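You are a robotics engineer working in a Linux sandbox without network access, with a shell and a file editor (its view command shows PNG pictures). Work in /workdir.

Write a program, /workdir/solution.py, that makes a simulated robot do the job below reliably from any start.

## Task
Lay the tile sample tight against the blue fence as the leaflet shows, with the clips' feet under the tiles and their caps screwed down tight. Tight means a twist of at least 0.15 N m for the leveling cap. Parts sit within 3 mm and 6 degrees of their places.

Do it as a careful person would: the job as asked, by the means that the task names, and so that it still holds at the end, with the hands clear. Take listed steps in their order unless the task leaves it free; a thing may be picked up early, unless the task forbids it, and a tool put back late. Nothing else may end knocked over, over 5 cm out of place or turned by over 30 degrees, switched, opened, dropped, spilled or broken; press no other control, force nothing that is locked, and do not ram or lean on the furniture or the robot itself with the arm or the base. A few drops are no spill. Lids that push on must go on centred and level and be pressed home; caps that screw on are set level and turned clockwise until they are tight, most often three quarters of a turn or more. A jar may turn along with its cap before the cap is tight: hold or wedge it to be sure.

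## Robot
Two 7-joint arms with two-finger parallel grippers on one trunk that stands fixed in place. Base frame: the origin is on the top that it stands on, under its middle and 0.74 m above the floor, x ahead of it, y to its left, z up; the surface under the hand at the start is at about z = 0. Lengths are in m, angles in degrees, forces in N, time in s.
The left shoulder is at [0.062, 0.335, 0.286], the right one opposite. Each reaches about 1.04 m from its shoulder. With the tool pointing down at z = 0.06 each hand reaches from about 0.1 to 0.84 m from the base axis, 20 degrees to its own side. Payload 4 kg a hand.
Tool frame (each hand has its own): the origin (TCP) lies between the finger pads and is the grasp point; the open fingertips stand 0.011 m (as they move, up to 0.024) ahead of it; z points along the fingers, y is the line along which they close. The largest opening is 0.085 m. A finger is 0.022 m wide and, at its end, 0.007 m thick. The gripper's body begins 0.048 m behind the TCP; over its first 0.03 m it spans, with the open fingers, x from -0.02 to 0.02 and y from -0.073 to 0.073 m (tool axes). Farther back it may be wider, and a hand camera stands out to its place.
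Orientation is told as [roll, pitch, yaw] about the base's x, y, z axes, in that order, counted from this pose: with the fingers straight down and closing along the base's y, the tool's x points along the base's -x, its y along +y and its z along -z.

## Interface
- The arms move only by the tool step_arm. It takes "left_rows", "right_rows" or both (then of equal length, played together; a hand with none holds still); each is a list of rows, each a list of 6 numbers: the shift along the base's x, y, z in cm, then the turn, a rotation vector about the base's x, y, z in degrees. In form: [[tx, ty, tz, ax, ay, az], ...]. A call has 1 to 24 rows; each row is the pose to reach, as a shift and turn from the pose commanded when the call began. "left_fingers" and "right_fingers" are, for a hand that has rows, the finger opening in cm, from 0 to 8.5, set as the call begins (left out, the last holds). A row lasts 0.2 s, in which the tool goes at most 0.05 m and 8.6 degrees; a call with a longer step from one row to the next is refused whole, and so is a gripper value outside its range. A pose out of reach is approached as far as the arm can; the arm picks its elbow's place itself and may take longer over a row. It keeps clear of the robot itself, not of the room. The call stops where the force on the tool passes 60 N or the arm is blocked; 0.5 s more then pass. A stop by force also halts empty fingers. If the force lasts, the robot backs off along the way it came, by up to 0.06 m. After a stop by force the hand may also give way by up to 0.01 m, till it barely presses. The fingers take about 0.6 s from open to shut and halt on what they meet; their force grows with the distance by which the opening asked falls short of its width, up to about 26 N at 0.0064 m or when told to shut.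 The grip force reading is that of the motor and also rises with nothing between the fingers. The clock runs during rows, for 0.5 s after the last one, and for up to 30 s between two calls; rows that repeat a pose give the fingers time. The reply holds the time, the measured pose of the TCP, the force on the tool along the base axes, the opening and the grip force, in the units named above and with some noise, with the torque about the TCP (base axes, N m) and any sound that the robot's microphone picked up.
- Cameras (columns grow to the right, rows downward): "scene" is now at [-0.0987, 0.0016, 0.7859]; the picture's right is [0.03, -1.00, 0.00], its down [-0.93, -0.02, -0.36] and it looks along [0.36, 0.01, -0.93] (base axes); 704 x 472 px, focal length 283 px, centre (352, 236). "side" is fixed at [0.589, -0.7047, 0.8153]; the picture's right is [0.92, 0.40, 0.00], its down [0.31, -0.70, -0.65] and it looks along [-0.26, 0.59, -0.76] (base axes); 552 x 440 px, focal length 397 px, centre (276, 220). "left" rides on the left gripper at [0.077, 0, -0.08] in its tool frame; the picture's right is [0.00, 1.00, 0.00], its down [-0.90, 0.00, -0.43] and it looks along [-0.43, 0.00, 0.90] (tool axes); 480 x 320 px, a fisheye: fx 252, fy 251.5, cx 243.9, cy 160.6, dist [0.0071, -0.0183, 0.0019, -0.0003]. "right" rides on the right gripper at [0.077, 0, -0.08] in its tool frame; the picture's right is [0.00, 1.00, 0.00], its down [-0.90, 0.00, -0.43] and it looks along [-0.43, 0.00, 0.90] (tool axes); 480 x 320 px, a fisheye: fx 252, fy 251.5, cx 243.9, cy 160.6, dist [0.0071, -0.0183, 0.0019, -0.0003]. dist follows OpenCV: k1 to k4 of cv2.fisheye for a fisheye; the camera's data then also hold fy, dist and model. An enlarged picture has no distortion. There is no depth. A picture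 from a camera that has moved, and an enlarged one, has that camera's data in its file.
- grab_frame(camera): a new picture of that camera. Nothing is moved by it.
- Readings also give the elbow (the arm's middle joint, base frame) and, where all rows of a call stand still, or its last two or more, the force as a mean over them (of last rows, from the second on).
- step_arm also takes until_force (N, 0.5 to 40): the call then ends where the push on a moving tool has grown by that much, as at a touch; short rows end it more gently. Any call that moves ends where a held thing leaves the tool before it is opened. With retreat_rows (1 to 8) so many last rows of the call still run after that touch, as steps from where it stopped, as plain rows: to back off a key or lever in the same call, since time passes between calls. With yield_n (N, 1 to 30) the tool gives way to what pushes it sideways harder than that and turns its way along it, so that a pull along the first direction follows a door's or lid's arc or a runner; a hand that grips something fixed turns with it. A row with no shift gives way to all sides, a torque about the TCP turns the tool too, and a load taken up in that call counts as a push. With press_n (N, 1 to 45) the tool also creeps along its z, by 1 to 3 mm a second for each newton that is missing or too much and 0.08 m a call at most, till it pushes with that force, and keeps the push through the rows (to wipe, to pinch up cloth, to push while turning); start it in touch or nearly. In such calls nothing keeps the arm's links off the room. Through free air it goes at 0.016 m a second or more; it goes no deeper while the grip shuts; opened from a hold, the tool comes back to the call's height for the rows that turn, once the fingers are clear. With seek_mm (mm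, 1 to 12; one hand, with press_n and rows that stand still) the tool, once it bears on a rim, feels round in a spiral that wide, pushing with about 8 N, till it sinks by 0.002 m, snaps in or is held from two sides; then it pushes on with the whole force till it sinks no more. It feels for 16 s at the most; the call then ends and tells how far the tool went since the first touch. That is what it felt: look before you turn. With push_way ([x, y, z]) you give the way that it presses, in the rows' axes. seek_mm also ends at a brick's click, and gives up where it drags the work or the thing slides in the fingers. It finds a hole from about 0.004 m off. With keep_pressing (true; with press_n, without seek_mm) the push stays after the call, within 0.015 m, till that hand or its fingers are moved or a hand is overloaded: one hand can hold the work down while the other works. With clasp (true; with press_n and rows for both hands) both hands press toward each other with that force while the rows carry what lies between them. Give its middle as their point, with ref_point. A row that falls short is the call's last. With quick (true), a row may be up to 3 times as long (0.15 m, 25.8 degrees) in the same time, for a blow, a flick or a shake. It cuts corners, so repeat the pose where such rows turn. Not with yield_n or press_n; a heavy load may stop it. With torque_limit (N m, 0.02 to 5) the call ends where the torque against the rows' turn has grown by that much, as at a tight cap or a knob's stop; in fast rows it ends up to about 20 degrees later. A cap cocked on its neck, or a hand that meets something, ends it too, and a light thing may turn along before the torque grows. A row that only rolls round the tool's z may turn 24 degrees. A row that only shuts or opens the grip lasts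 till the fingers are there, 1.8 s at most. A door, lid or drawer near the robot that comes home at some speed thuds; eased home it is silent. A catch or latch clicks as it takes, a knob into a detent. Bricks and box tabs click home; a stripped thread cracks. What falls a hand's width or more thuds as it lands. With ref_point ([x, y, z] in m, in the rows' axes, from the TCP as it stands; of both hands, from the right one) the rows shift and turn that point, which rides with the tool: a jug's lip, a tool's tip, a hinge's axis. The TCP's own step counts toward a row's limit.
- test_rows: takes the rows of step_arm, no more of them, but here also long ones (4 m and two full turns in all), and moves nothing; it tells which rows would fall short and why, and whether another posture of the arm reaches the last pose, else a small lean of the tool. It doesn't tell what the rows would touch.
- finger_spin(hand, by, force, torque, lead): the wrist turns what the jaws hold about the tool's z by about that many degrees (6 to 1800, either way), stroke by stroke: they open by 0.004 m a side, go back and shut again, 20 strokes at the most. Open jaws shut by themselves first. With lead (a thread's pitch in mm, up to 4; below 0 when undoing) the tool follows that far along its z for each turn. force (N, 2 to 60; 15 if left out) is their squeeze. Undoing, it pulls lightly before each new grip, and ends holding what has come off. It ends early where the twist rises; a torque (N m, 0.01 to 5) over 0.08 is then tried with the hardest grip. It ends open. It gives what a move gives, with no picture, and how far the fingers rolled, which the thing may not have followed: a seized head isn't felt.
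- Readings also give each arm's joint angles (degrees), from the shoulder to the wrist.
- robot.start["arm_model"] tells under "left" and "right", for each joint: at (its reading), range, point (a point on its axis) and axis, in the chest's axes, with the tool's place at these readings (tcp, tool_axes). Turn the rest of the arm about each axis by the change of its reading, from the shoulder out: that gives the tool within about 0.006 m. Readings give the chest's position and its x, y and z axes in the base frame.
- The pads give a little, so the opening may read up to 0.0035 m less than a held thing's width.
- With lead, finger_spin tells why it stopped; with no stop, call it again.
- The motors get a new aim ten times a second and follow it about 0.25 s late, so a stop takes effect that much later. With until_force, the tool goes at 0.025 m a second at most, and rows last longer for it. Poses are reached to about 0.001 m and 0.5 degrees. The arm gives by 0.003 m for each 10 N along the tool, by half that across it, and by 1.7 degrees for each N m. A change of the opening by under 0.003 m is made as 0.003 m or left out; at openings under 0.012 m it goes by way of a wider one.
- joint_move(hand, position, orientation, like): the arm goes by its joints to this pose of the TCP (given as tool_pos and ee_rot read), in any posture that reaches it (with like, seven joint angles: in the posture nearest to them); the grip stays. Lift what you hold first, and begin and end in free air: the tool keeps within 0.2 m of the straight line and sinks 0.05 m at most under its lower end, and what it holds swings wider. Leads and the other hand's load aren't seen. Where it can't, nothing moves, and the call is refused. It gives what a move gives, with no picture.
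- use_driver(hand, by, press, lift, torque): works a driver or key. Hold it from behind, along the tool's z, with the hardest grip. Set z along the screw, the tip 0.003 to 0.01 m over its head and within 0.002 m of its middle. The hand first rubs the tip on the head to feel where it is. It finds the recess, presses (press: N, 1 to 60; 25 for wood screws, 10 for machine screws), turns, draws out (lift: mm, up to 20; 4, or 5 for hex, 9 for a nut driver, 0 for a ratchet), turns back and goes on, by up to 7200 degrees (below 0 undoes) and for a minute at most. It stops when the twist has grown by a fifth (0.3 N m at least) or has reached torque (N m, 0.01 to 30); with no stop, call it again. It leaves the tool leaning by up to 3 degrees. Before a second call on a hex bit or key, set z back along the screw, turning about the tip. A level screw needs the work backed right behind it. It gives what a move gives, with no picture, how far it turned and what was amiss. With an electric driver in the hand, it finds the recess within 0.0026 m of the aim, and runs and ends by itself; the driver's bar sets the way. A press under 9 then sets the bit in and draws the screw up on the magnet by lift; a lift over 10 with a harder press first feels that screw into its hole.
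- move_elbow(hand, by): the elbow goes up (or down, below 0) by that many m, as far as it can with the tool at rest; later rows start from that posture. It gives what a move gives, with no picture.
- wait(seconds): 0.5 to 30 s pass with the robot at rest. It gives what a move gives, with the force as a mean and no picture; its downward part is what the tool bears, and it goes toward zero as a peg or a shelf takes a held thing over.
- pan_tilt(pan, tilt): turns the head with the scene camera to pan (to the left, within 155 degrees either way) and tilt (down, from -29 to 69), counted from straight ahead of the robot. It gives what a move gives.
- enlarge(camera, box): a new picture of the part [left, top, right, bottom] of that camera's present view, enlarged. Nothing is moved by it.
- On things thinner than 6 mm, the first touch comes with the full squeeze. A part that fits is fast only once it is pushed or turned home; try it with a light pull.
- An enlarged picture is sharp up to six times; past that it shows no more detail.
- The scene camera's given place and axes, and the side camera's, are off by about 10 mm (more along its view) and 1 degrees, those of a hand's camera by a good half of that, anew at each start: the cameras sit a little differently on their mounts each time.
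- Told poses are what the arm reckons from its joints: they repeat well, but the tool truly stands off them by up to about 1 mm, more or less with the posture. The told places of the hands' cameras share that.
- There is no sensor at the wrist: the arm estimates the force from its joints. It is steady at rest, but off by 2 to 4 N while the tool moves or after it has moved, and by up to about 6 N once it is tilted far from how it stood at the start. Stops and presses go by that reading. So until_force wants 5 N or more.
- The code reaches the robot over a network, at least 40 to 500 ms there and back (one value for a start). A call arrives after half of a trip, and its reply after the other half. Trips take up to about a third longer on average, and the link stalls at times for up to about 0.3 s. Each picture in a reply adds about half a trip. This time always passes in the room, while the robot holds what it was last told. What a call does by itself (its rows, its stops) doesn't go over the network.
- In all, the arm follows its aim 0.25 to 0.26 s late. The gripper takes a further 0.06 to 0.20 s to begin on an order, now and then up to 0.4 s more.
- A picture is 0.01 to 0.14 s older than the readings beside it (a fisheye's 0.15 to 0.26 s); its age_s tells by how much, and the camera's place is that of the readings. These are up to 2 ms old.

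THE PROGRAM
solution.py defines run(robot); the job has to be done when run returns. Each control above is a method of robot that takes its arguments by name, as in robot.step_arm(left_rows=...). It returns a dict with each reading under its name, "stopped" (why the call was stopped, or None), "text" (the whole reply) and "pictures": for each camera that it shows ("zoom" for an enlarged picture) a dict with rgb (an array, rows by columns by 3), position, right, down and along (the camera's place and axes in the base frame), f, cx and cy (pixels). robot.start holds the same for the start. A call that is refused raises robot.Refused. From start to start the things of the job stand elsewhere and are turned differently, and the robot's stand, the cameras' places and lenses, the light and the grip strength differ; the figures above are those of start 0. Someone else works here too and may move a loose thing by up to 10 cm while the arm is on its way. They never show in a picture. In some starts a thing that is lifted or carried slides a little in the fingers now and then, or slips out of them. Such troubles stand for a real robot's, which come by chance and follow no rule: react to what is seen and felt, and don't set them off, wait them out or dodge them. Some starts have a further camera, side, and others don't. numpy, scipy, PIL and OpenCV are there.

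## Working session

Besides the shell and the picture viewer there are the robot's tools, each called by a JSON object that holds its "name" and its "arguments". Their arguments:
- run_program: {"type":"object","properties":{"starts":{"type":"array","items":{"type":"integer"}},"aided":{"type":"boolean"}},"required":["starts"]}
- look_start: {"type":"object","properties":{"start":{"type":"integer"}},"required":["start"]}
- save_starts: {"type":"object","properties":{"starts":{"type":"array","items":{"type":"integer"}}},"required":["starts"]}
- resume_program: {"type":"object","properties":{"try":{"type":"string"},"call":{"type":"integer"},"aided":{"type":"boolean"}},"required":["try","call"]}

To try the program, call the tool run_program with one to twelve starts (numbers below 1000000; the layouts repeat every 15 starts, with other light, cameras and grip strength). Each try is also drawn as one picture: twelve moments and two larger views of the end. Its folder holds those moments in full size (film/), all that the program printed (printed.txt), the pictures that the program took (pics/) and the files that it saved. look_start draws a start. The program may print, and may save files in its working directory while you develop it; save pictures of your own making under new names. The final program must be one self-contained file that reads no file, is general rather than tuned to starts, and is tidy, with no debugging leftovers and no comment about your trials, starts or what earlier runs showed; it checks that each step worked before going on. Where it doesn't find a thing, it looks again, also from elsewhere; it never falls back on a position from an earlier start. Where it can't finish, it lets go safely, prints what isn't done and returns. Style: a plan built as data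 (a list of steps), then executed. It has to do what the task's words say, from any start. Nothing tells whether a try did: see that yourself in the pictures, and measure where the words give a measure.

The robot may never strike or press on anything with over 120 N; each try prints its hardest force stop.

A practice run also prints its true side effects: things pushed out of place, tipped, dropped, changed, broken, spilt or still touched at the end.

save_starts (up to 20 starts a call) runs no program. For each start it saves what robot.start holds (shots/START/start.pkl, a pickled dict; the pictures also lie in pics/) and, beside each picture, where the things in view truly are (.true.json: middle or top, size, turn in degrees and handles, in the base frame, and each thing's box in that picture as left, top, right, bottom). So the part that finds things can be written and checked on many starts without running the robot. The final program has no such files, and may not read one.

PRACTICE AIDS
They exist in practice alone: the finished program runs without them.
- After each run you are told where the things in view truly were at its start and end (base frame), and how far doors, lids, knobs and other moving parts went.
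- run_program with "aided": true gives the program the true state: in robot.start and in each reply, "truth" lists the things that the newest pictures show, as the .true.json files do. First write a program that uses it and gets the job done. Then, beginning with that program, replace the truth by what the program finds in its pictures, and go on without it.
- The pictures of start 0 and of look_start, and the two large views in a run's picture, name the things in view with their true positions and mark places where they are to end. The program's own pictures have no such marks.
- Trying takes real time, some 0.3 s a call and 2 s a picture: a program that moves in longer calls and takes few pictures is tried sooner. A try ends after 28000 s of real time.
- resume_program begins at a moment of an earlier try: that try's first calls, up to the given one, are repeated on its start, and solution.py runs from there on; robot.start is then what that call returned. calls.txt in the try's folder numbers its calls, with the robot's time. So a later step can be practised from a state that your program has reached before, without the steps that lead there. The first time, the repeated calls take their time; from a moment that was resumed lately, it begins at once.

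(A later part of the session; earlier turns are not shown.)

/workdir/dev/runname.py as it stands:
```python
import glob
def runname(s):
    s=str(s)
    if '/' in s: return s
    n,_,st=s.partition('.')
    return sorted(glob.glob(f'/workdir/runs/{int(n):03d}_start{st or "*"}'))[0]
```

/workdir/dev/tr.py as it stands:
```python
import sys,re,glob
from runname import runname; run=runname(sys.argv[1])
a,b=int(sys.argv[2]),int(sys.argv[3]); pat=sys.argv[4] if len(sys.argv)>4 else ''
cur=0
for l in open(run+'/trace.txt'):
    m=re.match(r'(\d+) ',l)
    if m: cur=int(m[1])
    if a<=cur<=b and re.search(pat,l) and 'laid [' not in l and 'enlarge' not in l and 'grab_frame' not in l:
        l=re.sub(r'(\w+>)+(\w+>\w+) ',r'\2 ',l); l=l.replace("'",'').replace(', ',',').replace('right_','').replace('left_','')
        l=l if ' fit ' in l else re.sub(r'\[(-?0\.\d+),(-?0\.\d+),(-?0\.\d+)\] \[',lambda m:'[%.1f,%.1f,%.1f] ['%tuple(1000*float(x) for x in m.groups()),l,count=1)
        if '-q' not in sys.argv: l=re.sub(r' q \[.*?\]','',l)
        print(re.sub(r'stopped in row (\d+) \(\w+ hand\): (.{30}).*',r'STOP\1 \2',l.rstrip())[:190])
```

{"name": "run_program", "arguments": {"starts": [20,21,23,25,26], "aided": true}}

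```text
start 20: the program ran to its end; ended at 1633 s after 921 calls; force stops 0; side effects: none; picture: runs/035_start20/film.png
truly, at the start (base frame, m): short green floor tile middle [0.205, 0.286, 0.005], turned -173.0 degrees; short green floor tile middle [0.125, 0.446, 0.005], turned 4.0 degrees; short green floor tile middle [0.326, 0.28, 0.005], turned -98.0 degrees; short green floor tile middle [0.273, 0.465, 0.005], turned -104.0 degrees; long cream floor tile middle [0.482, 0.453, 0.005], turned 124.0 degrees; leveling clip middle [0.123, -0.045, 0.023], turned 91.0 degrees; leveling clip middle [0.191, -0.203, 0.023], turned 94.0 degrees; leveling clip middle [0.162, -0.325, 0.023], turned -128.0 degrees; leveling clip middle [0.327, -0.315, 0.023], turned 177.0 degrees; leveling cap middle [0.271, -0.182, 0.014], turned 66.0 degrees; leveling cap middle [0.347, -0.175, 0.014], turned -32.0 degrees; leveling cap middle [0.465, -0.246, 0.014], turned -63.0 degrees; leveling cap middle [0.397, -0.38, 0.014], turned 18.0 degrees; tile leaflet middle [0.572, 0.092, 0.133], turned -77.0 degrees
truly, at the end (base frame, m): short green floor tile middle [0.257, 0.113, 0.02], turned 90.0 degrees; short green floor tile middle [0.257, -0.013, 0.02], turned -90.0 degrees; short green floor tile middle [0.363, -0.013, 0.02], turned 90.0 degrees; short green floor tile middle [0.363, 0.112, 0.02], turned 90.0 degrees; long cream floor tile middle [0.31, 0.05, 0.02], turned 90.0 degrees; leveling clip middle [0.337, 0.112, 0.036], turned 88.0 degrees; leveling clip middle [0.337, -0.012, 0.036], turned -91.0 degrees; leveling clip middle [0.284, -0.012, 0.036], turned -93.0 degrees; leveling clip middle [0.283, 0.113, 0.036], turned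 -93.0 degrees; leveling cap middle [0.284, -0.012, 0.039], turned -102.0 degrees; leveling cap middle [0.337, 0.112, 0.039], turned 22.0 degrees; leveling cap middle [0.283, 0.113, 0.039], turned 159.0 degrees; leveling cap middle [0.337, -0.012, 0.039], turned -131.0 degrees
[105] Setback in "lay green tile 2 of the first row": the green tile slipped out of the fingers.
[596] twists [0.04, 0.02, 0.02, 0.03, 0.03, -0.01, 0.0, 0.02, 0.04, -0.01, 0.25, 0.25, 0.31]
[693] twists [0.0, -0.11, 0.01, 0.04, 0.04, 0.02, 0.03, 0.01, 0.02, 0.28, 0.18, 0.17, 0.19, 0.16, 0.12, 0.03, 0.16, 0.2, 0.17, 0.12, 0.14, 0.48, 0.19, 0.55]
[790] twists [0.06, 0.06, 0.03, 0.05, 0.0, -0.04, 0.28, 0.23, 0.19, 0.16, 0.11, 0.12, 0.27, 0.34, 0.39]
[907] twists [-0.02, 0.03, 0.0, 0.03, 0.04, 0.07, 0.08, 0.02, 0.03, 0.02, -0.03, 0.01, 0.03, 0.23, 0.18, 0.25, 0.19, 0.2, 0.11, 0.2, 0.3, 0.31]
[921] The sample is laid and its caps are tight.
calls 921 sim 1632.4 real 2353

start 21: the program ran to its end; ended at 1450 s after 898 calls; force stops 0; side effects: none; picture: runs/035_start21/film.png
truly, at the start (base frame, m): short green floor tile middle [0.309, 0.423, 0.005], turned 91.0 degrees; short green floor tile middle [0.485, 0.527, 0.005], turned -137.0 degrees; short green floor tile middle [0.615, 0.372, 0.005], turned -113.0 degrees; short green floor tile middle [0.672, 0.612, 0.005], turned 121.0 degrees; long cream floor tile middle [0.75, 0.343, 0.005], turned 37.0 degrees; leveling clip middle [0.179, 0.072, 0.023], turned -55.0 degrees; leveling clip middle [0.054, 0.076, 0.023], turned 109.0 degrees; leveling clip middle [0.103, -0.156, 0.023], turned -82.0 degrees; leveling clip middle [0.086, -0.084, 0.023], turned 139.0 degrees; leveling cap middle [0.298, -0.012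, 0.014], turned -173.0 degrees; leveling cap middle [0.277, -0.165, 0.014], turned -141.0 degrees; leveling cap middle [0.266, -0.082, 0.014], turned -75.0 degrees; leveling cap middle [0.023, -0.224, 0.014], turned 27.0 degrees; tile leaflet middle [0.603, -0.053, 0.133], turned -141.0 degrees
truly, at the end (base frame, m): short green floor tile middle [0.313, 0.162, 0.02], turned 45.0 degrees; short green floor tile middle [0.477, 0.176, 0.02], turned -135.0 degrees; short green floor tile middle [0.389, 0.087, 0.02], turned -135.0 degrees; short green floor tile middle [0.403, 0.251, 0.02], turned 46.0 degrees; long cream floor tile middle [0.396, 0.169, 0.02], turned 45.0 degrees; leveling clip middle [0.459, 0.195, 0.036], turned 43.0 degrees; leveling clip middle [0.333, 0.144, 0.036], turned -138.0 degrees; leveling clip middle [0.371, 0.107, 0.036], turned 43.0 degrees; leveling clip middle [0.422, 0.232, 0.036], turned -138.0 degrees; leveling cap middle [0.459, 0.195, 0.039], turned -78.0 degrees; leveling cap middle [0.422, 0.232, 0.039], turned 77.0 degrees; leveling cap middle [0.371, 0.107, 0.039], turned 118.0 degrees; leveling cap middle [0.333, 0.144, 0.039], turned -34.0 degrees; shirt leaflet middle [0.609, -0.819, 0.133], turned 135.0 degrees
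[357] Setback in "put on cap 1 and run it down": the cap doesn't go down its stem.
[581] twists [0.02, -0.03, 0.08, 0.03, 0.02, 0.03, 0.02, 0.02, 0.23, 0.08, 0.21, 0.22, 0.27, 0.22, 0.39]
[680] twists [0.02, 0.02, 0.02, 0.01, 0.03, 0.07, 0.01, 0.01, 0.07, 0.03, 0.02, -0.01, 0.04, 0.13, 0.22, 0.09, 0.25, 0.21, 0.29, 0.08, 0.07, 0.53, 0.4, 0.57]
[767] twists [0.03, 0.02, 0.02, 0.02, 0.02, 0.02, 0.02, 0.02, 0.25, 0.3, 0.38]
[863] twists [-0.02, 0.03, 0.02, 0.02, 0.01, 0.02, 0.02, 0.01, 0.02, 0.03, 0.02, 0.02, 0.07, 0.18, 0.21, 0.25, 0.26, 0.3]
[898] The sample is laid and its caps are tight.
calls 898 sim 1449.7 real 2148

start 23: the program ran to its end; ended at 1407 s after 852 calls; force stops 0; side effects: none; picture: runs/035_start23/film.png
truly, at the start (base frame, m): short green floor tile middle [0.187, 0.371, 0.005], turned 6.0 degrees; short green floor tile middle [0.144, 0.498, 0.005], turned 173.0 degrees; short green floor tile middle [0.317, 0.391, 0.005], turned -94.0 degrees; short green floor tile middle [0.316, 0.637, 0.005], turned 20.0 degrees; long cream floor tile middle [0.407, 0.444, 0.005], turned -100.0 degrees; leveling clip middle [0.319, -0.082, 0.023], turned 110.0 degrees; leveling clip middle [0.124, -0.147, 0.023], turned 88.0 degrees; leveling clip middle [0.291, -0.167, 0.023], turned -95.0 degrees; leveling clip middle [0.186, -0.306, 0.023], turned -40.0 degrees; leveling cap middle [0.395, -0.056, 0.014], turned 144.0 degrees; leveling cap middle [0.47, -0.132, 0.014], turned -72.0 degrees; leveling cap middle [0.388, -0.204, 0.014], turned -142.0 degrees; leveling cap middle [0.369, -0.383, 0.014], turned 151.0 degrees; tile leaflet middle [0.605, 0.239, 0.133], turned -86.0 degrees
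truly, at the end (base frame, m): short green floor tile middle [0.257, 0.213, 0.02], turned -90.0 degrees; short green floor tile middle [0.257, 0.088, 0.02], turned 89.0 degrees; short green floor tile middle [0.363, 0.087, 0.02], turned 90.0 degrees; short green floor tile middle [0.363, 0.212, 0.02], turned 90.0 degrees; long cream floor tile middle [0.31, 0.15, 0.02], turned 90.0 degrees; leveling clip middle [0.337, 0.213, 0.036], turned 88.0 degrees; leveling clip middle [0.337, 0.088, 0.036], turned 87.0 degrees; leveling clip middle [0.284, 0.212, 0.036], turned -93.0 degrees; leveling clip middle [0.283, 0.088, 0.036], turned -93.0 degrees; leveling cap middle [0.337, 0.213, 0.039], turned -155.0 degrees; leveling cap middle [0.337, 0.088, 0.039], turned 92.0 degrees; leveling cap middle [0.283, 0.088, 0.039], turned 61.0 degrees; leveling cap middle [0.284, 0.212, 0.039], turned 4.0 degrees
[263] Setback in "lay green tile 1 of the last row": the green tile lies askew in the hand.
[611] twists [0.0, 0.03, -0.02, 0.03, 0.02, 0.02, 0.04, 0.02, 0.08, 0.03, 0.1, 0.15, 0.04, 0.14, 0.29, 0.11, 0.45, 0.35, 0.07, 0.5, 0.3, 0.62]
[695] twists [0.02, 0.0, 0.01, 0.02, 0.02, 0.02, 0.01, 0.01, 0.0, 0.17, 0.16, 0.27, 0.27, 0.3]
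[748] twists [0.02, 0.0, 0.02, 0.02, 0.02, 0.1, 0.22, 0.17, 0.2, 0.19, 0.24, 0.43]
[823] twists [0.03, 0.02, 0.03, 0.04, 0.03, 0.09, 0.16, 0.16, 0.26, 0.2, 0.37]
[852] The sample is laid and its caps are tight.
calls 852 sim 1407.3 real 2022

start 25: the program ran to its end; ended at 1585 s after 948 calls; force stops 0; side effects: none; picture: runs/035_start25/film.png
truly, at the start (base frame, m): short green floor tile middle [0.359, 0.45, 0.005], turned -170.0 degrees; short green floor tile middle [0.529, 0.578, 0.005], turned 101.0 degrees; short green floor tile middle [0.51, 0.395, 0.005], turned 50.0 degrees; short green floor tile middle [0.664, 0.478, 0.005], turned -101.0 degrees; long cream floor tile middle [0.667, 0.311, 0.005], turned 49.0 degrees; leveling clip middle [0.104, 0.15, 0.023], turned -67.0 degrees; leveling clip middle [0.171, 0.064, 0.023], turned -161.0 degrees; leveling clip middle [0.084, 0.044, 0.023], turned 36.0 degrees; leveling clip middle [0.037, -0.118, 0.023], turned 43.0 degrees; leveling cap middle [0.293, -0.001, 0.014], turned -162.0 degrees; leveling cap middle [0.268, -0.102, 0.014], turned 161.0 degrees; leveling cap middle [0.195, -0.126, 0.014], turned -143.0 degrees; leveling cap middle [0.112, -0.263, 0.014], turned 33.0 degrees; tile leaflet middle [0.575, -0.061, 0.133], turned -145.0 degrees
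truly, at the end (base frame, m): short green floor tile middle [0.314, 0.163, 0.02], turned 45.0 degrees; short green floor tile middle [0.478, 0.176, 0.02], turned -135.0 degrees; short green floor tile middle [0.389, 0.088, 0.02], turned 45.0 degrees; short green floor tile middle [0.403, 0.251, 0.02], turned -135.0 degrees; long cream floor tile middle [0.396, 0.169, 0.02], turned 45.0 degrees; leveling clip middle [0.422, 0.232, 0.036], turned 42.0 degrees; leveling clip middle [0.459, 0.195, 0.036], turned -135.0 degrees; leveling clip middle [0.333, 0.144, 0.036], turned 41.0 degrees; leveling clip middle [0.371, 0.107, 0.036], turned 44.0 degrees; leveling cap middle [0.459, 0.195, 0.039], turned -37.0 degrees; leveling cap middle [0.371, 0.107, 0.039], turned -18.0 degrees; leveling cap middle [0.422, 0.232, 0.039], turned -32.0 degrees; leveling cap middle [0.333, 0.144, 0.039], turned 100.0 degrees; shirt leaflet middle [0.609, -0.819, 0.133], turned 135.0 degrees
[583] twists [0.08, 0.02, 0.13, 0.02, 0.03, 0.02, 0.16, 0.03, 0.02, 0.06, 0.03, 0.14, 0.16, 0.26, 0.37]
[731] twists [0.12, 0.06, 0.02, -0.12, 0.02, 0.03, -0.06, 0.11, 0.0, 0.01, 0.01, 0.02, 0.03, 0.04, -0.02, 0.1, 0.04, 0.02, 0.02, 0.07, 0.02, 0.02, 0.02, 0.03, 0.07, 0.01, 0.05, 0.01, 0.32, 0.3, 0.31]
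[827] twists [0.02, 0.03, 0.04, 0.02, 0.03, 0.07, 0.05, 0.01, -0.02, 0.0, 0.03, 0.03, 0.17, 0.15, 0.07, 0.01, 0.21, 0.11, 0.32, 0.01, 0.32, 0.28, 0.34]
[931] twists [0.02, -0.02, -0.05, 0.03, -0.05, 0.09, 0.02, 0.02, 0.03, 0.06, 0.03, 0.0, 0.02, -0.06, 0.02, 0.01, 0.02, 0.15, 0.09, -0.02, 0.13, 0.31, 0.17, 0.38]
[948] The sample is laid and its caps are tight.
calls 948 sim 1585.3 real 2387

start 26: the program ran to its end; ended at 1565 s after 937 calls; force stops 0; side effects: none; picture: runs/035_start26/film.png
truly, at the start (base frame, m): short green floor tile middle [0.085, 0.153, 0.005], turned -5.0 degrees; short green floor tile middle [0.201, 0.476, 0.005], turned -52.0 degrees; short green floor tile middle [0.255, 0.307, 0.005], turned -78.0 degrees; short green floor tile middle [0.335, 0.467, 0.005], turned -82.0 degrees; long cream floor tile middle [0.419, 0.427, 0.005], turned -88.0 degrees; leveling clip middle [0.111, -0.164, 0.023], turned 31.0 degrees; leveling clip middle [0.216, -0.23, 0.023], turned 42.0 degrees; leveling clip middle [0.329, -0.303, 0.023], turned -147.0 degrees; leveling clip middle [0.319, -0.387, 0.023], turned -51.0 degrees; leveling cap middle [0.441, -0.117, 0.014], turned -157.0 degrees; leveling cap middle [0.354, -0.244, 0.014], turned -97.0 degrees; leveling cap middle [0.497, -0.208, 0.014], turned -126.0 degrees; leveling cap middle [0.451, -0.414, 0.014], turned -165.0 degrees; tile leaflet middle [0.612, 0.105, 0.133], turned -96.0 degrees
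truly, at the end (base frame, m): short green floor tile middle [0.257, -0.013, 0.02], turned 90.0 degrees; short green floor tile middle [0.257, 0.113, 0.02], turned 90.0 degrees; short green floor tile middle [0.363, -0.013, 0.02], turned -90.0 degrees; short green floor tile middle [0.363, 0.112, 0.02], turned 90.0 degrees; long cream floor tile middle [0.311, 0.05, 0.02], turned 90.0 degrees; leveling clip middle [0.337, 0.113, 0.036], turned 90.0 degrees; leveling clip middle [0.337, -0.011, 0.036], turned 90.0 degrees; leveling clip middle [0.284, 0.113, 0.036], turned -93.0 degrees; leveling clip middle [0.284, -0.013, 0.036], turned 88.0 degrees; leveling cap middle [0.337, 0.113, 0.039], turned 22.0 degrees; leveling cap middle [0.284, 0.113, 0.039], turned 120.0 degrees; leveling cap middle [0.337, -0.011, 0.039], turned 67.0 degrees; leveling cap middle [0.284, -0.013, 0.039], turned 52.0 degrees
[106] Setback in "lay green tile 2 of the first row": the green tile is no longer where it was.
[132] Setback in "lay green tile 2 of the first row": the green tile slipped out of the fingers.
[649] twists [0.02, 0.02, 0.02, 0.01, 0.02, 0.02, -0.04, -0.12, 0.02, 0.0, 0.02, 0.06, 0.05, 0.23, 0.34, 0.21]
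[745] twists [0.02, 0.09, 0.02, 0.09, -0.07, -0.02, -0.01, 0.02, -0.01, -0.17, 0.02, 0.1, 0.04, 0.15, 0.14, 0.13, 0.31, 0.31, 0.26]
[840] twists [0.02, 0.08, 0.02, 0.0, 0.02, 0.02, 0.12, 0.12, 0.16, 0.18, 0.06, 0.36, 0.32, 0.32]
[910] twists [-0.03, 0.13, 0.02, 0.06, 0.06, 0.01, 0.2, 0.21, 0.12, 0.24, 0.36, 0.29]
[937] The sample is laid and its caps are tight.
calls 937 sim 1565.2 real 2179
```

```bash
cd /workdir && python3 dev/tr.py 35.21 862 900 | cut -c1-210; grep "   laid" runs/035_start21/trace.txt | tail -6 | cut -c1-600
```

```text
862 1399s L tighten>fingers 1 {fingers: 3.73} [331.4,144.3,60.3] [-0.1,0.3,-178.4] F [1.4,0.5,-0.4] Tz -0.28 g 0.038
863 1400s L glide>follow 3  [331.2,144.0,94.8] [-0.1,0.3,-178.4] F [0.2,0.1,1.3] Tz -0.41 g 0.038
PRINT 863 twists [-0.02,0.03,0.02,0.02,0.01,0.02,0.02,0.01,0.02,0.03,0.02,0.02,0.07,0.18,0.21,0.25,0.26,0.3]
    fit cap agree 0.92 sight 1.00 moved [-0.5,1.1,-1.0] [0.0,0.0,-0.0] err [-0.8,0.7,-0.5] yaw 79.1 tilt 0.0/0
===== step 18 check the sample and clear the hands call 864 t 1400 real 2088
865 1403s L route>mend_posture 0 {hand: left,by: 0.2} [331.6,144.0,94.7] [-0.1,0.3,-178.4] F [-1.2,1.4,-1.5] Tz -0.23 g 0.038
867 1406s L travel>follow 8 {fingers: 7.0} [373.9,190.5,149.8] [0.0,0.1,135.0] F [0.1,-1.0,-0.6] Tz -0.29 g 0.07
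    fit green tile agree 1.00 sight 0.86 moved [0.1,0.2,0.0] [0.0,0.0,0.1] err [0.0,0.3,0.5] yaw 0.2 tilt 0.0/0
    fit green tile agree 1.00 sight 0.84 moved [0.2,0.2,0.0] [0.0,0.0,0.1] err [0.5,1.4,0.5] yaw 0.1 tilt 0.0/0
    fit cream tile agree 1.00 sight 0.67 moved [0.2,0.1,0.0] [0.0,0.0,0.0] err [0.4,0.6,0.5] yaw -0.0 tilt 0.0/0
    fit green tile agree 1.00 sight 0.87 moved [0.1,0.3,0.0] [0.0,0.0,-0.2] err [-0.2,0.1,0.5] yaw 0.2 tilt 0.0/0
    fit green tile agree 1.00 sight 0.86 moved [0.2,1.3,0.0] [0.0,0.0,-1.3] err [0.6,0.4,0.5] yaw 0.7 tilt 0.0/0
870 1408s L travel>follow 8 {fingers: 7.0} [372.2,281.1,46.3] [-0.1,-0.2,135.1] F [1.3,0.3,-1.5] Tz -0.04 g 0.0696
871 1410s L lower>bear 3 {until_force: 6.0} [372.7,280.8,34.9] [-0.1,-0.2,135.1] F [1.8,-1.1,0.0] Tz -0.1 g 0.0696
872 1411s L shove>bear 5 {until_force: 22} [377.0,276.0,35.4] [0.0,-1.0,135.4] F [-9.0,12.6,3.9] Tz -0.2 g 0.07
873 1412s L shove>bear 3  [376.4,277.4,35.1] [-0.2,-0.1,135.1] F [-0.6,-0.7,-0.3] Tz -0.2 g 0.07
875 1416s L travel>follow 13 {fingers: 7.0} [284.3,192.9,48.6] [0.1,-12.2,135.4] F [0.7,1.0,0.2] Tz -0.24 g 0.07
876 1417s L lower>bear 3 {until_force: 6.0} [284.7,192.5,37.3] [0.1,-12.2,135.5] F [0.4,-0.5,-1.0] Tz -0.13 g 0.0696
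877 1419s L shove>bear 6 {until_force: 22} [290.0,186.1,36.6] [0.3,-13.2,135.0] F [-9.4,10.7,3.2] Tz -0.1 g 0.0696
878 1420s L shove>bear 3  [290.5,187.7,36.1] [0.0,-12.0,135.2] F [0.0,-0.2,-0.5] Tz -0.2 g 0.0696
880 1423s L travel>follow 8 {fingers: 7.0} [374.7,190.4,150.3] [0.1,-0.3,135.0] F [0.7,-2.6,-0.1] Tz -0.2 g 0.07
    fit green tile agree 1.00 sight 0.86 moved [-0.4,-0.2,0.0] [0.0,0.0,-0.0] err [-0.4,0.1,0.5] yaw 0.2 tilt 0.0/0
    fit green tile agree 1.00 sight 0.84 moved [-0.4,-0.2,0.0] [0.0,0.0,-0.1] err [0.0,1.1,0.5] yaw 0.1 tilt 0.0/0
    fit cream tile agree 1.00 sight 0.68 moved [-0.4,-0.3,0.0] [0.0,0.0,-0.0] err [-0.0,0.3,0.5] yaw -0.0 tilt 0.0/0
    fit green tile agree 1.00 sight 0.87 moved [-1.5,0.6,0.0] [0.0,0.0,0.4] err [-0.6,-0.4,0.5] yaw 0.5 tilt 0.0/0
    fit green tile agree 1.00 sight 0.86 moved [-2.1,0.6,0.0] [0.0,0.0,-0.2] err [1.1,0.5,0.5] yaw -0.1 tilt 0.0/0
883 1426s L travel>follow 8 {fingers: 7.0} [371.2,280.4,47.1] [-0.1,-0.1,135.5] F [0.3,-2.0,-1.2] Tz -0.14 g 0.07
884 1427s L lower>bear 4 {until_force: 6.0} [372.0,280.4,34.7] [-0.1,-0.1,135.5] F [0.3,-1.0,-0.8] Tz -0.28 g 0.0696
885 1429s L shove>bear 6 {until_force: 22} [376.4,274.9,34.5] [0.0,-0.9,135.6] F [-10.1,12.3,3.8] Tz -0.35 g 0.07
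886 1430s L shove>bear 3  [375.6,276.9,34.0] [0.0,0.1,135.2] F [0.4,-0.2,-1.5] Tz -0.3 g 0.07
888 1434s L travel>follow 13 {fingers: 7.0} [285.3,191.3,48.5] [0.0,-12.0,135.0] F [1.9,-0.2,-0.3] Tz 0.01 g 0.07
889 1435s L lower>bear 3 {until_force: 6.0} [285.5,191.0,37.0] [0.0,-12.0,135.0] F [2.2,-0.6,1.0] Tz -0.1 g 0.0696
890 1436s L shove>bear 6 {until_force: 22} [290.3,185.5,37.7] [0.1,-13.1,135.2] F [-7.7,11.3,4.3] Tz -0.1 g 0.07
891 1438s L shove>bear 3  [290.4,186.4,37.4] [0.0,-11.9,135.0] F [1.0,0.2,0.6] Tz -0.08 g 0.0696
893 1440s L travel>follow 8 {fingers: 7.0} [374.0,190.3,150.3] [0.1,0.0,135.4] F [0.5,-0.9,1.1] Tz -0.25 g 0.07
    fit green tile agree 1.00 sight 0.86 moved [0.2,-0.1,0.0] [0.0,0.0,0.1] err [-0.1,0.1,0.5] yaw 0.3 tilt 0.0/0
    fit green tile agree 1.00 sight 0.84 moved [0.2,-0.2,0.0] [0.0,0.0,0.1] err [0.2,0.9,0.5] yaw 0.2 tilt 0.0/0
    fit cream tile agree 1.00 sight 0.68 moved [0.2,-0.1,0.0] [0.0,0.0,0.1] err [0.2,0.2,0.5] yaw 0.0 tilt 0.0/0
    fit green tile agree 1.00 sight 0.87 moved [-0.9,0.8,0.0] [0.0,0.0,0.4] err [-0.4,-0.7,0.5] yaw -0.5 tilt 0.0/0
    fit green tile agree 1.00 sight 0.86 moved [-1.2,0.9,0.0] [0.0,0.0,0.0] err [1.2,0.0,0.5] yaw 0.1 tilt 0.0/0
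896 1446s L park>follow 24  [404.9,596.0,332.8] [-0.2,-0.3,-56.7] F [0.3,-1.7,0.8] Tz -0.09 g 0.07
897 1447s L park>follow 2  [396.1,612.9,339.8] [-0.1,0.0,-49.9] F [0.6,-0.4,-1.0] Tz -0.26 g 0.07
898 1450s L park>mend_posture 0 {hand: left,by: 0.2} [396.2,612.9,339.9] [-0.1,0.0,-50.0] F [0.4,-0.8,0.0] Tz -0.18 g 0.07
PRINT 898 The sample is laid and its caps are tight.
   laid [('gr', [-0.2, -0.1, 0.0], 0.4), ('gr', [-0.1, -0.9, 0.0], -0.0), ('cl', [-0.1, 0.5, 0.0], -0.1), ('cl', [0.2, 0.1, 0.0], -0.1), ('cr', [0.2, -0.2, 0.0], 0.1), ('cl', [1.2, 0.2, 0.0], -0.5), ('cl', [0.8, 0.7, -0.0], 0.1), ('gr', [1.4, -0.2, 0.0], -0.1), ('gr', [0.3, -1.0, 0.0], -0.0), ('ca', [-0.1, -0.2, 1.2], 0.0), ('ca', [0.2, 0.1, 3.2], 0.0), ('ca', [1.5, -0.2, 1.3], 0.0), ('ca', [1.6, -0.0, 3.2], 0.0)] loose []
   laid [('gr', [0.4, -0.2, 0.0], 0.2), ('gr', [0.3, -1.1, 0.0], 0.0), ('cl', [-0.1, 0.5, 0.0], -0.1), ('cl', [0.2, 0.1, 0.0], -0.1), ('cr', [0.5, -0.4, 0.0], 0.0), ('cl', [1.2, 0.2, 0.0], -0.5), ('cl', [0.8, 0.7, -0.0], 0.1), ('gr', [0.9, -0.2, 0.0], 0.5), ('gr', [0.8, -1.1, 0.0], 0.0), ('ca', [0.1, 0.2, -0.9], 0.0), ('ca', [0.2, 0.1, 3.2], 0.0), ('ca', [1.5, -0.2, 1.3], 0.0), ('ca', [1.6, -0.0, 3.2], 0.0)] loose []
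   laid [('gr', [0.2, 0.2, 0.0], 0.1), ('gr', [-0.1, -0.8, 0.0], 0.2), ('cl', [-0.1, 0.5, 0.0], -0.1), ('cl', [0.2, 0.1, 0.0], -0.1), ('cr', [0.5, -0.3, 0.0], 0.1), ('cl', [1.2, 0.2, 0.0], -0.5), ('cl', [0.8, 0.7, -0.0], 0.1), ('gr', [0.9, -0.1, 0.0], 0.3), ('gr', [0.9, -0.9, 0.0], 0.1), ('ca', [0.1, 0.2, -0.9], 0.0), ('ca', [2.2, 0.1, 0.1], 0.0), ('ca', [1.5, -0.2, 1.3], 0.0), ('ca', [1.6, -0.0, 3.2], 0.0)] loose []
   laid [('gr', [0.1, 0.6, 0.0], 0.2), ('gr', [-0.1, -0.1, 0.0], 0.0), ('cl', [-0.1, 0.5, 0.0], -0.1), ('cl', [0.2, 0.1, 0.0], -0.1), ('cr', [0.5, -0.2, 0.0], -0.0), ('cl', [1.2, 0.2, 0.0], -0.5), ('cl', [0.8, 0.7, -0.0], 0.1), ('gr', [0.9, 0.1, 0.0], 0.2), ('gr', [1.0, 0.4, 0.0], -0.0), ('ca', [0.1, 0.2, -0.9], 0.0), ('ca', [2.2, 0.1, 0.1], 0.0), ('ca', [1.8, -0.1, -0.4], 0.0), ('ca', [1.6, -0.0, 3.2], 0.0)] loose []
   laid [('gr', [0.2, 0.8, 0.0], 0.0), ('gr', [0.2, 0.1, 0.0], -0.1), ('cl', [-0.1, 0.5, 0.0], -0.1), ('cl', [0.2, 0.1, 0.0], -0.1), ('cr', [0.7, 0.0, 0.0], -0.1), ('cl', [1.2, 0.2, 0.0], -0.5), ('cl', [0.8, 0.7, -0.0], 0.1), ('gr', [1.5, 0.4, 0.0], 0.3), ('gr', [1.4, 0.6, 0.0], -0.1), ('ca', [0.1, 0.2, -0.9], 0.0), ('ca', [2.2, 0.1, 0.1], 0.0), ('ca', [1.8, -0.1, -0.4], 0.0), ('ca', [2.5, 0.3, -1.0], 0.0)] loose []
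   laid [('gr', [0.1, 0.9, 0.0], 0.2), ('gr', [0.0, 0.2, 0.0], 0.1), ('cl', [-0.1, 0.5, 0.0], -0.1), ('cl', [0.2, 0.1, 0.0], -0.1), ('cr', [0.5, 0.3, 0.0], -0.1), ('cl', [1.2, 0.2, 0.0], -0.5), ('cl', [0.8, 0.7, -0.0], 0.1), ('gr', [1.2, 0.8, 0.0], 0.4), ('gr', [1.5, 0.7, 0.0], 0.0), ('ca', [0.1, 0.2, -0.9], 0.0), ('ca', [2.2, 0.1, 0.1], 0.0), ('ca', [1.8, -0.1, -0.4], 0.0), ('ca', [2.5, 0.3, -1.0], 0.0)] loose []
```

```bash
cd /workdir && python3 dev/tr.py 35.21 325 385 | cut -c1-210
```

```text
325 503s L glide>follow 4  [262.3,108.1,95.7] [-0.1,-0.1,-135.1] F [0.7,1.2,0.0] Tz -0.22 g 0.02
327 507s L travel>follow 14 {fingers: 7.0} [300.6,175.0,99.6] [-0.2,0.1,135.2] F [0.2,-1.0,-0.9] Tz -0.14 g 0.0704
    fit green tile agree 1.00 sight 0.96 moved [0.5,0.9,0.0] [0.0,0.0,-0.0] err [0.3,-0.6,0.5] yaw 0.1 tilt 0.0/0
===== step 10 put on cap 1 and run it down call 328 t 507 real 524
330 509s L travel>follow 6 {fingers: 4.8} [296.5,-12.0,104.6] [-0.2,-0.2,133.9] F [0.1,-0.7,-1.6] Tz -0.24 g 0.0484
TAKE 331 left (ca,[0.298,-0.012,0.014]) lean 0 slant 0 width 0.0263 opening 0.048 direct True
332 513s L take>follow 7 {fingers: 4.8} [298.4,-11.7,55.4] [0.2,0.0,152.6] F [-0.2,-0.6,0.8] Tz -0.13 g 0.0484
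    fit cap agree 0.91 sight 1.00 moved [-0.2,-0.1,0.0] [0.0,0.0,1.0] err [-0.0,0.2,0.0] yaw 86.8 tilt 0.0/0
334 515s L lower>bear 6 {until_force: 6.0} [298.0,-11.3,33.9] [0.2,0.0,152.6] F [-0.2,-2.0,1.0] Tz -0.12 g 0.0484
335 516s L take>fingers 1 {fingers: 0} [298.0,-11.4,34.1] [0.2,0.0,152.6] F [-0.1,-1.9,1.1] Tz -0.12 g 0.026
336 518s L glide>follow 5  [297.6,-10.9,106.7] [0.2,0.0,152.6] F [-0.8,0.0,-0.1] Tz -0.23 g 0.026
338 523s L travel>follow 18  [459.5,164.5,105.5] [0.4,0.1,-90.3] F [-1.5,0.1,0.0] Tz -0.32 g 0.026
    fit cap agree 1.00 sight 0.49 moved [-0.0,-0.5,0.0] [-0.0,0.0,-0.0] err [-0.5,0.3,-0.4] yaw 85.9 tilt 0.2/0
    fit cap agree 1.00 sight 0.50 moved [-0.0,-0.3,0.0] [-2.4,0.0,-0.0] err [-0.5,0.5,-0.4] yaw 85.9 tilt 2.3/0
    fit clip agree 0.88 sight 1.00 moved [0.2,-0.3,0.0] [0.0,0.0,-0.0] err [-0.0,0.5,-0.0] yaw -0.0 tilt 0.0/0
340 524s L glide>follow 3  [459.3,194.9,105.5] [-0.1,0.1,-89.8] F [-1.1,0.4,0.0] Tz 0.03 g 0.026
341 526s L glide>follow 2  [459.3,194.8,96.1] [-0.2,0.1,-89.8] F [-0.7,0.8,-0.8] Tz 0.08 g 0.026
342 528s L lower>bear 7 {until_force: 6.0} [458.9,194.6,68.7] [-0.2,0.1,-89.8] F [0.1,0.3,2.8] Tz -0.06 g 0.026
343 531s L start_cap>screw 11  [458.5,194.6,67.3] [0.1,-0.1,39.6] F [-3.0,-0.4,1.1] Tz -0.33 g 0.026
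344 532s L start_cap>fingers 1 {fingers: 3.73} [458.9,194.0,66.0] [0.0,-0.1,40.1] F [-0.4,-2.2,-1.6] Tz -0.35 g 0.038
345 534s L glide>follow 3  [458.5,194.4,94.5] [0.0,-0.1,40.2] F [0.1,-0.2,-0.9] Tz -0.28 g 0.038
346 536s L route>mend_posture 0 {hand: left,by: 0.2} [458.5,194.2,94.6] [0.0,-0.1,40.1] F [-0.4,0.5,-0.9] Tz -0.3 g 0.038
348 542s L travel>follow 24 {fingers: 3.73} [459.7,194.8,94.3] [-0.1,0.0,-155.2] F [0.2,0.7,-0.9] Tz -0.29 g 0.038
349 545s L travel>follow 12 {fingers: 3.73} [459.2,194.5,94.7] [-0.1,-0.2,-80.2] F [0.8,0.2,-1.7] Tz -0.15 g 0.038
    fit cap agree 0.97 sight 1.00 moved [0.1,0.1,-0.5] [0.0,0.0,-0.0] err [0.1,-0.4,0.1] yaw -43.9 tilt 0.0/0
351 546s L glide>follow 2  [459.3,194.7,89.5] [0.1,0.3,-79.7] F [1.7,1.7,-0.8] Tz -0.3 g 0.038
352 548s L lower>bear 6 {until_force: 6.0} [458.9,194.8,66.9] [0.0,0.3,-79.7] F [-0.4,-0.6,-1.0] Tz -0.28 g 0.038
353 549s L put_on_cap>fingers 1 {fingers: 0} [459.5,194.3,67.0] [0.1,0.2,-79.7] F [0.7,-0.7,-1.8] Tz -0.37 g 0.0268
354 550s L put_on_cap>screw 11 {torque_limit: 0.35} [459.0,194.1,67.0] [0.0,0.2,-100.1] F [-1.8,-0.1,1.1] Tz -0.24 g 0.0268 STOP2 the torque grew by the amount 
355 552s L put_on_cap>fingers 1 {fingers: 3.73} [459.1,194.1,67.0] [0.0,0.2,-100.1] F [-1.4,0.1,0.6] Tz -0.22 g 0.0376
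356 553s L glide>follow 3  [459.5,194.1,94.5] [0.0,0.2,-100.1] F [0.1,-0.2,1.1] Tz -0.28 g 0.0376
    fit cap agree 0.95 sight 1.00 moved [0.0,-0.1,-0.4] [0.0,0.0,-0.0] err [0.1,-0.5,-0.4] yaw -23.9 tilt 0.0/0
PRINT 357 Setback in "put on cap 1 and run it down": the cap doesnt go down its stem.
===== recover call 357 t 553 real 584
358 554s L let_go>fingers 1 {fingers: 4.76} [459.5,194.2,94.2] [0.0,0.2,-100.1] F [0.1,-0.3,1.1] Tz -0.28 g 0.0476
===== step 10 put on cap 1 and run it down call 358 t 554 real 584
360 556s L travel>follow 4 {fingers: 3.73} [458.7,194.6,94.8] [0.1,0.2,-80.1] F [0.2,-0.1,0.5] Tz -0.14 g 0.0376
    fit cap agree 0.95 sight 1.00 moved [0.0,0.2,0.5] [0.0,0.0,-0.0] err [0.1,-0.3,0.1] yaw -23.9 tilt 0.0/0
362 557s L glide>follow 2  [459.3,194.7,89.8] [0.1,0.2,-80.1] F [1.5,-1.1,-0.1] Tz -0.05 g 0.0376
363 559s L lower>bear 6 {until_force: 6.0} [459.2,194.9,67.0] [0.0,0.2,-80.1] F [-0.5,1.3,0.3] Tz -0.14 g 0.0376
364 560s L put_on_cap>fingers 1 {fingers: 0} [459.1,194.9,66.8] [0.0,0.2,-80.1] F [-0.5,1.2,0.3] Tz -0.14 g 0.0268
365 564s L put_on_cap>screw 11 {torque_limit: 0.35} [459.9,195.4,65.2] [0.1,0.3,49.9] F [-1.7,0.7,-0.1] Tz -0.27 g 0.0268
366 565s L put_on_cap>fingers 1 {fingers: 3.73} [459.5,195.0,65.2] [-0.1,0.0,50.1] F [-0.8,-1.3,0.0] Tz -0.01 g 0.0376
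367 569s L wind_back>follow 13  [459.1,194.5,65.8] [0.1,0.2,-79.8] F [0.1,0.4,-0.7] Tz -0.26 g 0.0376
368 570s L put_on_cap>fingers 1 {fingers: 0} [459.1,194.6,65.7] [0.1,0.2,-79.9] F [0.1,0.2,-0.7] Tz -0.25 g 0.0268
369 575s L put_on_cap>screw 11 {torque_limit: 0.35} [458.8,194.6,63.8] [0.1,-0.1,50.2] F [1.5,-0.4,2.2] Tz -0.12 g 0.0268
370 576s L put_on_cap>fingers 1 {fingers: 3.73} [458.7,194.5,63.5] [0.1,-0.2,50.1] F [2.4,-0.9,-0.6] Tz -0.11 g 0.0376
371 580s L wind_back>follow 13  [459.2,193.9,63.7] [0.0,0.1,-79.6] F [0.6,0.3,0.8] Tz -0.21 g 0.0376
372 581s L put_on_cap>fingers 1 {fingers: 0} [459.1,194.0,63.6] [0.0,0.1,-79.7] F [0.7,0.2,0.8] Tz -0.21 g 0.0256
373 585s L put_on_cap>screw 11 {torque_limit: 0.35} [459.1,195.1,62.3] [0.0,-0.2,49.9] F [-2.6,1.3,-1.1] Tz -0.15 g 0.0256
374 586s L put_on_cap>fingers 1 {fingers: 3.73} [459.0,194.0,62.0] [0.0,-0.2,50.0] F [-1.3,0.2,-1.6] Tz -0.14 g 0.0376
375 590s L wind_back>follow 13  [458.8,195.0,62.8] [0.1,0.1,-79.8] F [1.6,0.2,0.8] Tz -0.05 g 0.0376
376 591s L put_on_cap>fingers 1 {fingers: 0} [458.8,194.8,62.9] [0.1,0.1,-79.7] F [1.5,-0.3,0.7] Tz -0.06 g 0.0268
377 595s L put_on_cap>screw 11 {torque_limit: 0.35} [459.0,194.9,61.3] [0.0,0.1,50.1] F [0.1,-1.4,2.4] Tz -0.14 g 0.0268
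378 596s L put_on_cap>fingers 1 {fingers: 3.73} [458.9,195.1,59.9] [0.0,0.1,49.9] F [0.7,-1.1,-0.7] Tz -0.1 g 0.0376
379 597s L glide>follow 3  [458.8,195.1,95.0] [0.0,0.1,50.0] F [0.3,-0.6,0.4] Tz -0.12 g 0.0376
    fit cap agree 0.97 sight 1.00 moved [0.3,0.3,-0.3] [0.0,0.0,-0.0] err [0.4,-0.0,-0.3] yaw -5.9 tilt 0.0/0
===== step 11 put on cap 2 and run it down call 380 t 597 real 643
381 600s L route>mend_posture 0 {hand: left,by: 0.2} [458.9,194.9,95.0] [0.0,0.1,49.9] F [0.4,-0.9,0.2] Tz -0.1 g 0.0376
383 602s L travel>follow 10 {fingers: 4.8} [266.9,-81.2,104.2] [0.1,0.1,32.3] F [1.3,0.1,0.8] Tz -0.17 g 0.0476
TAKE 384 left (ca,[0.266,-0.083,0.014]) lean 0 slant 0 width 0.0263 opening 0.048 direct True
385 605s L take>follow 5 {fingers: 4.8} [266.3,-82.4,55.1] [0.1,0.1,32.8] F [0.3,-0.7,1.4] Tz -0.18 g 0.0476
```

```bash
cd /workdir; ls; wc -l src/*.py; cat build.sh
```

```text
build.sh
dev
pics
runs
shots
solution.py
src
start0
v
   286 src/10_geometry.py
   538 src/20_vision.py
   273 src/30_room.py
   174 src/40_arm.py
   322 src/50_bench.py
   425 src/60_handling.py
   296 src/70_job.py
    79 src/80_run.py
  2393 total
#!/bin/bash
# build.sh final | [INJECT="{'cap':2}"] build.sh [resume_run|- call|- [stop_step]]
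cd /workdir
cat src/*.py > solution.py
if [ "$1" != final ]; then
  cat dev/wrap.py >> solution.py
  if [ -n "$1" ] && [ "$1" != - ]; then sed -i "s/^RESUME = None/RESUME = ('$1', $2)/" solution.py; grep "^===== .* call $2 " runs/$1/trace.txt; fi
  if [ -n "$3" ]; then sed -i "s/^STOP_AT = None/STOP_AT = $3/" solution.py; fi
  if [ -n "$INJECT" ]; then sed -i "s/^INJECT = None/INJECT = $INJECT/" solution.py; fi
fi
python3 -c "import ast;ast.parse(open('solution.py').read())"
```

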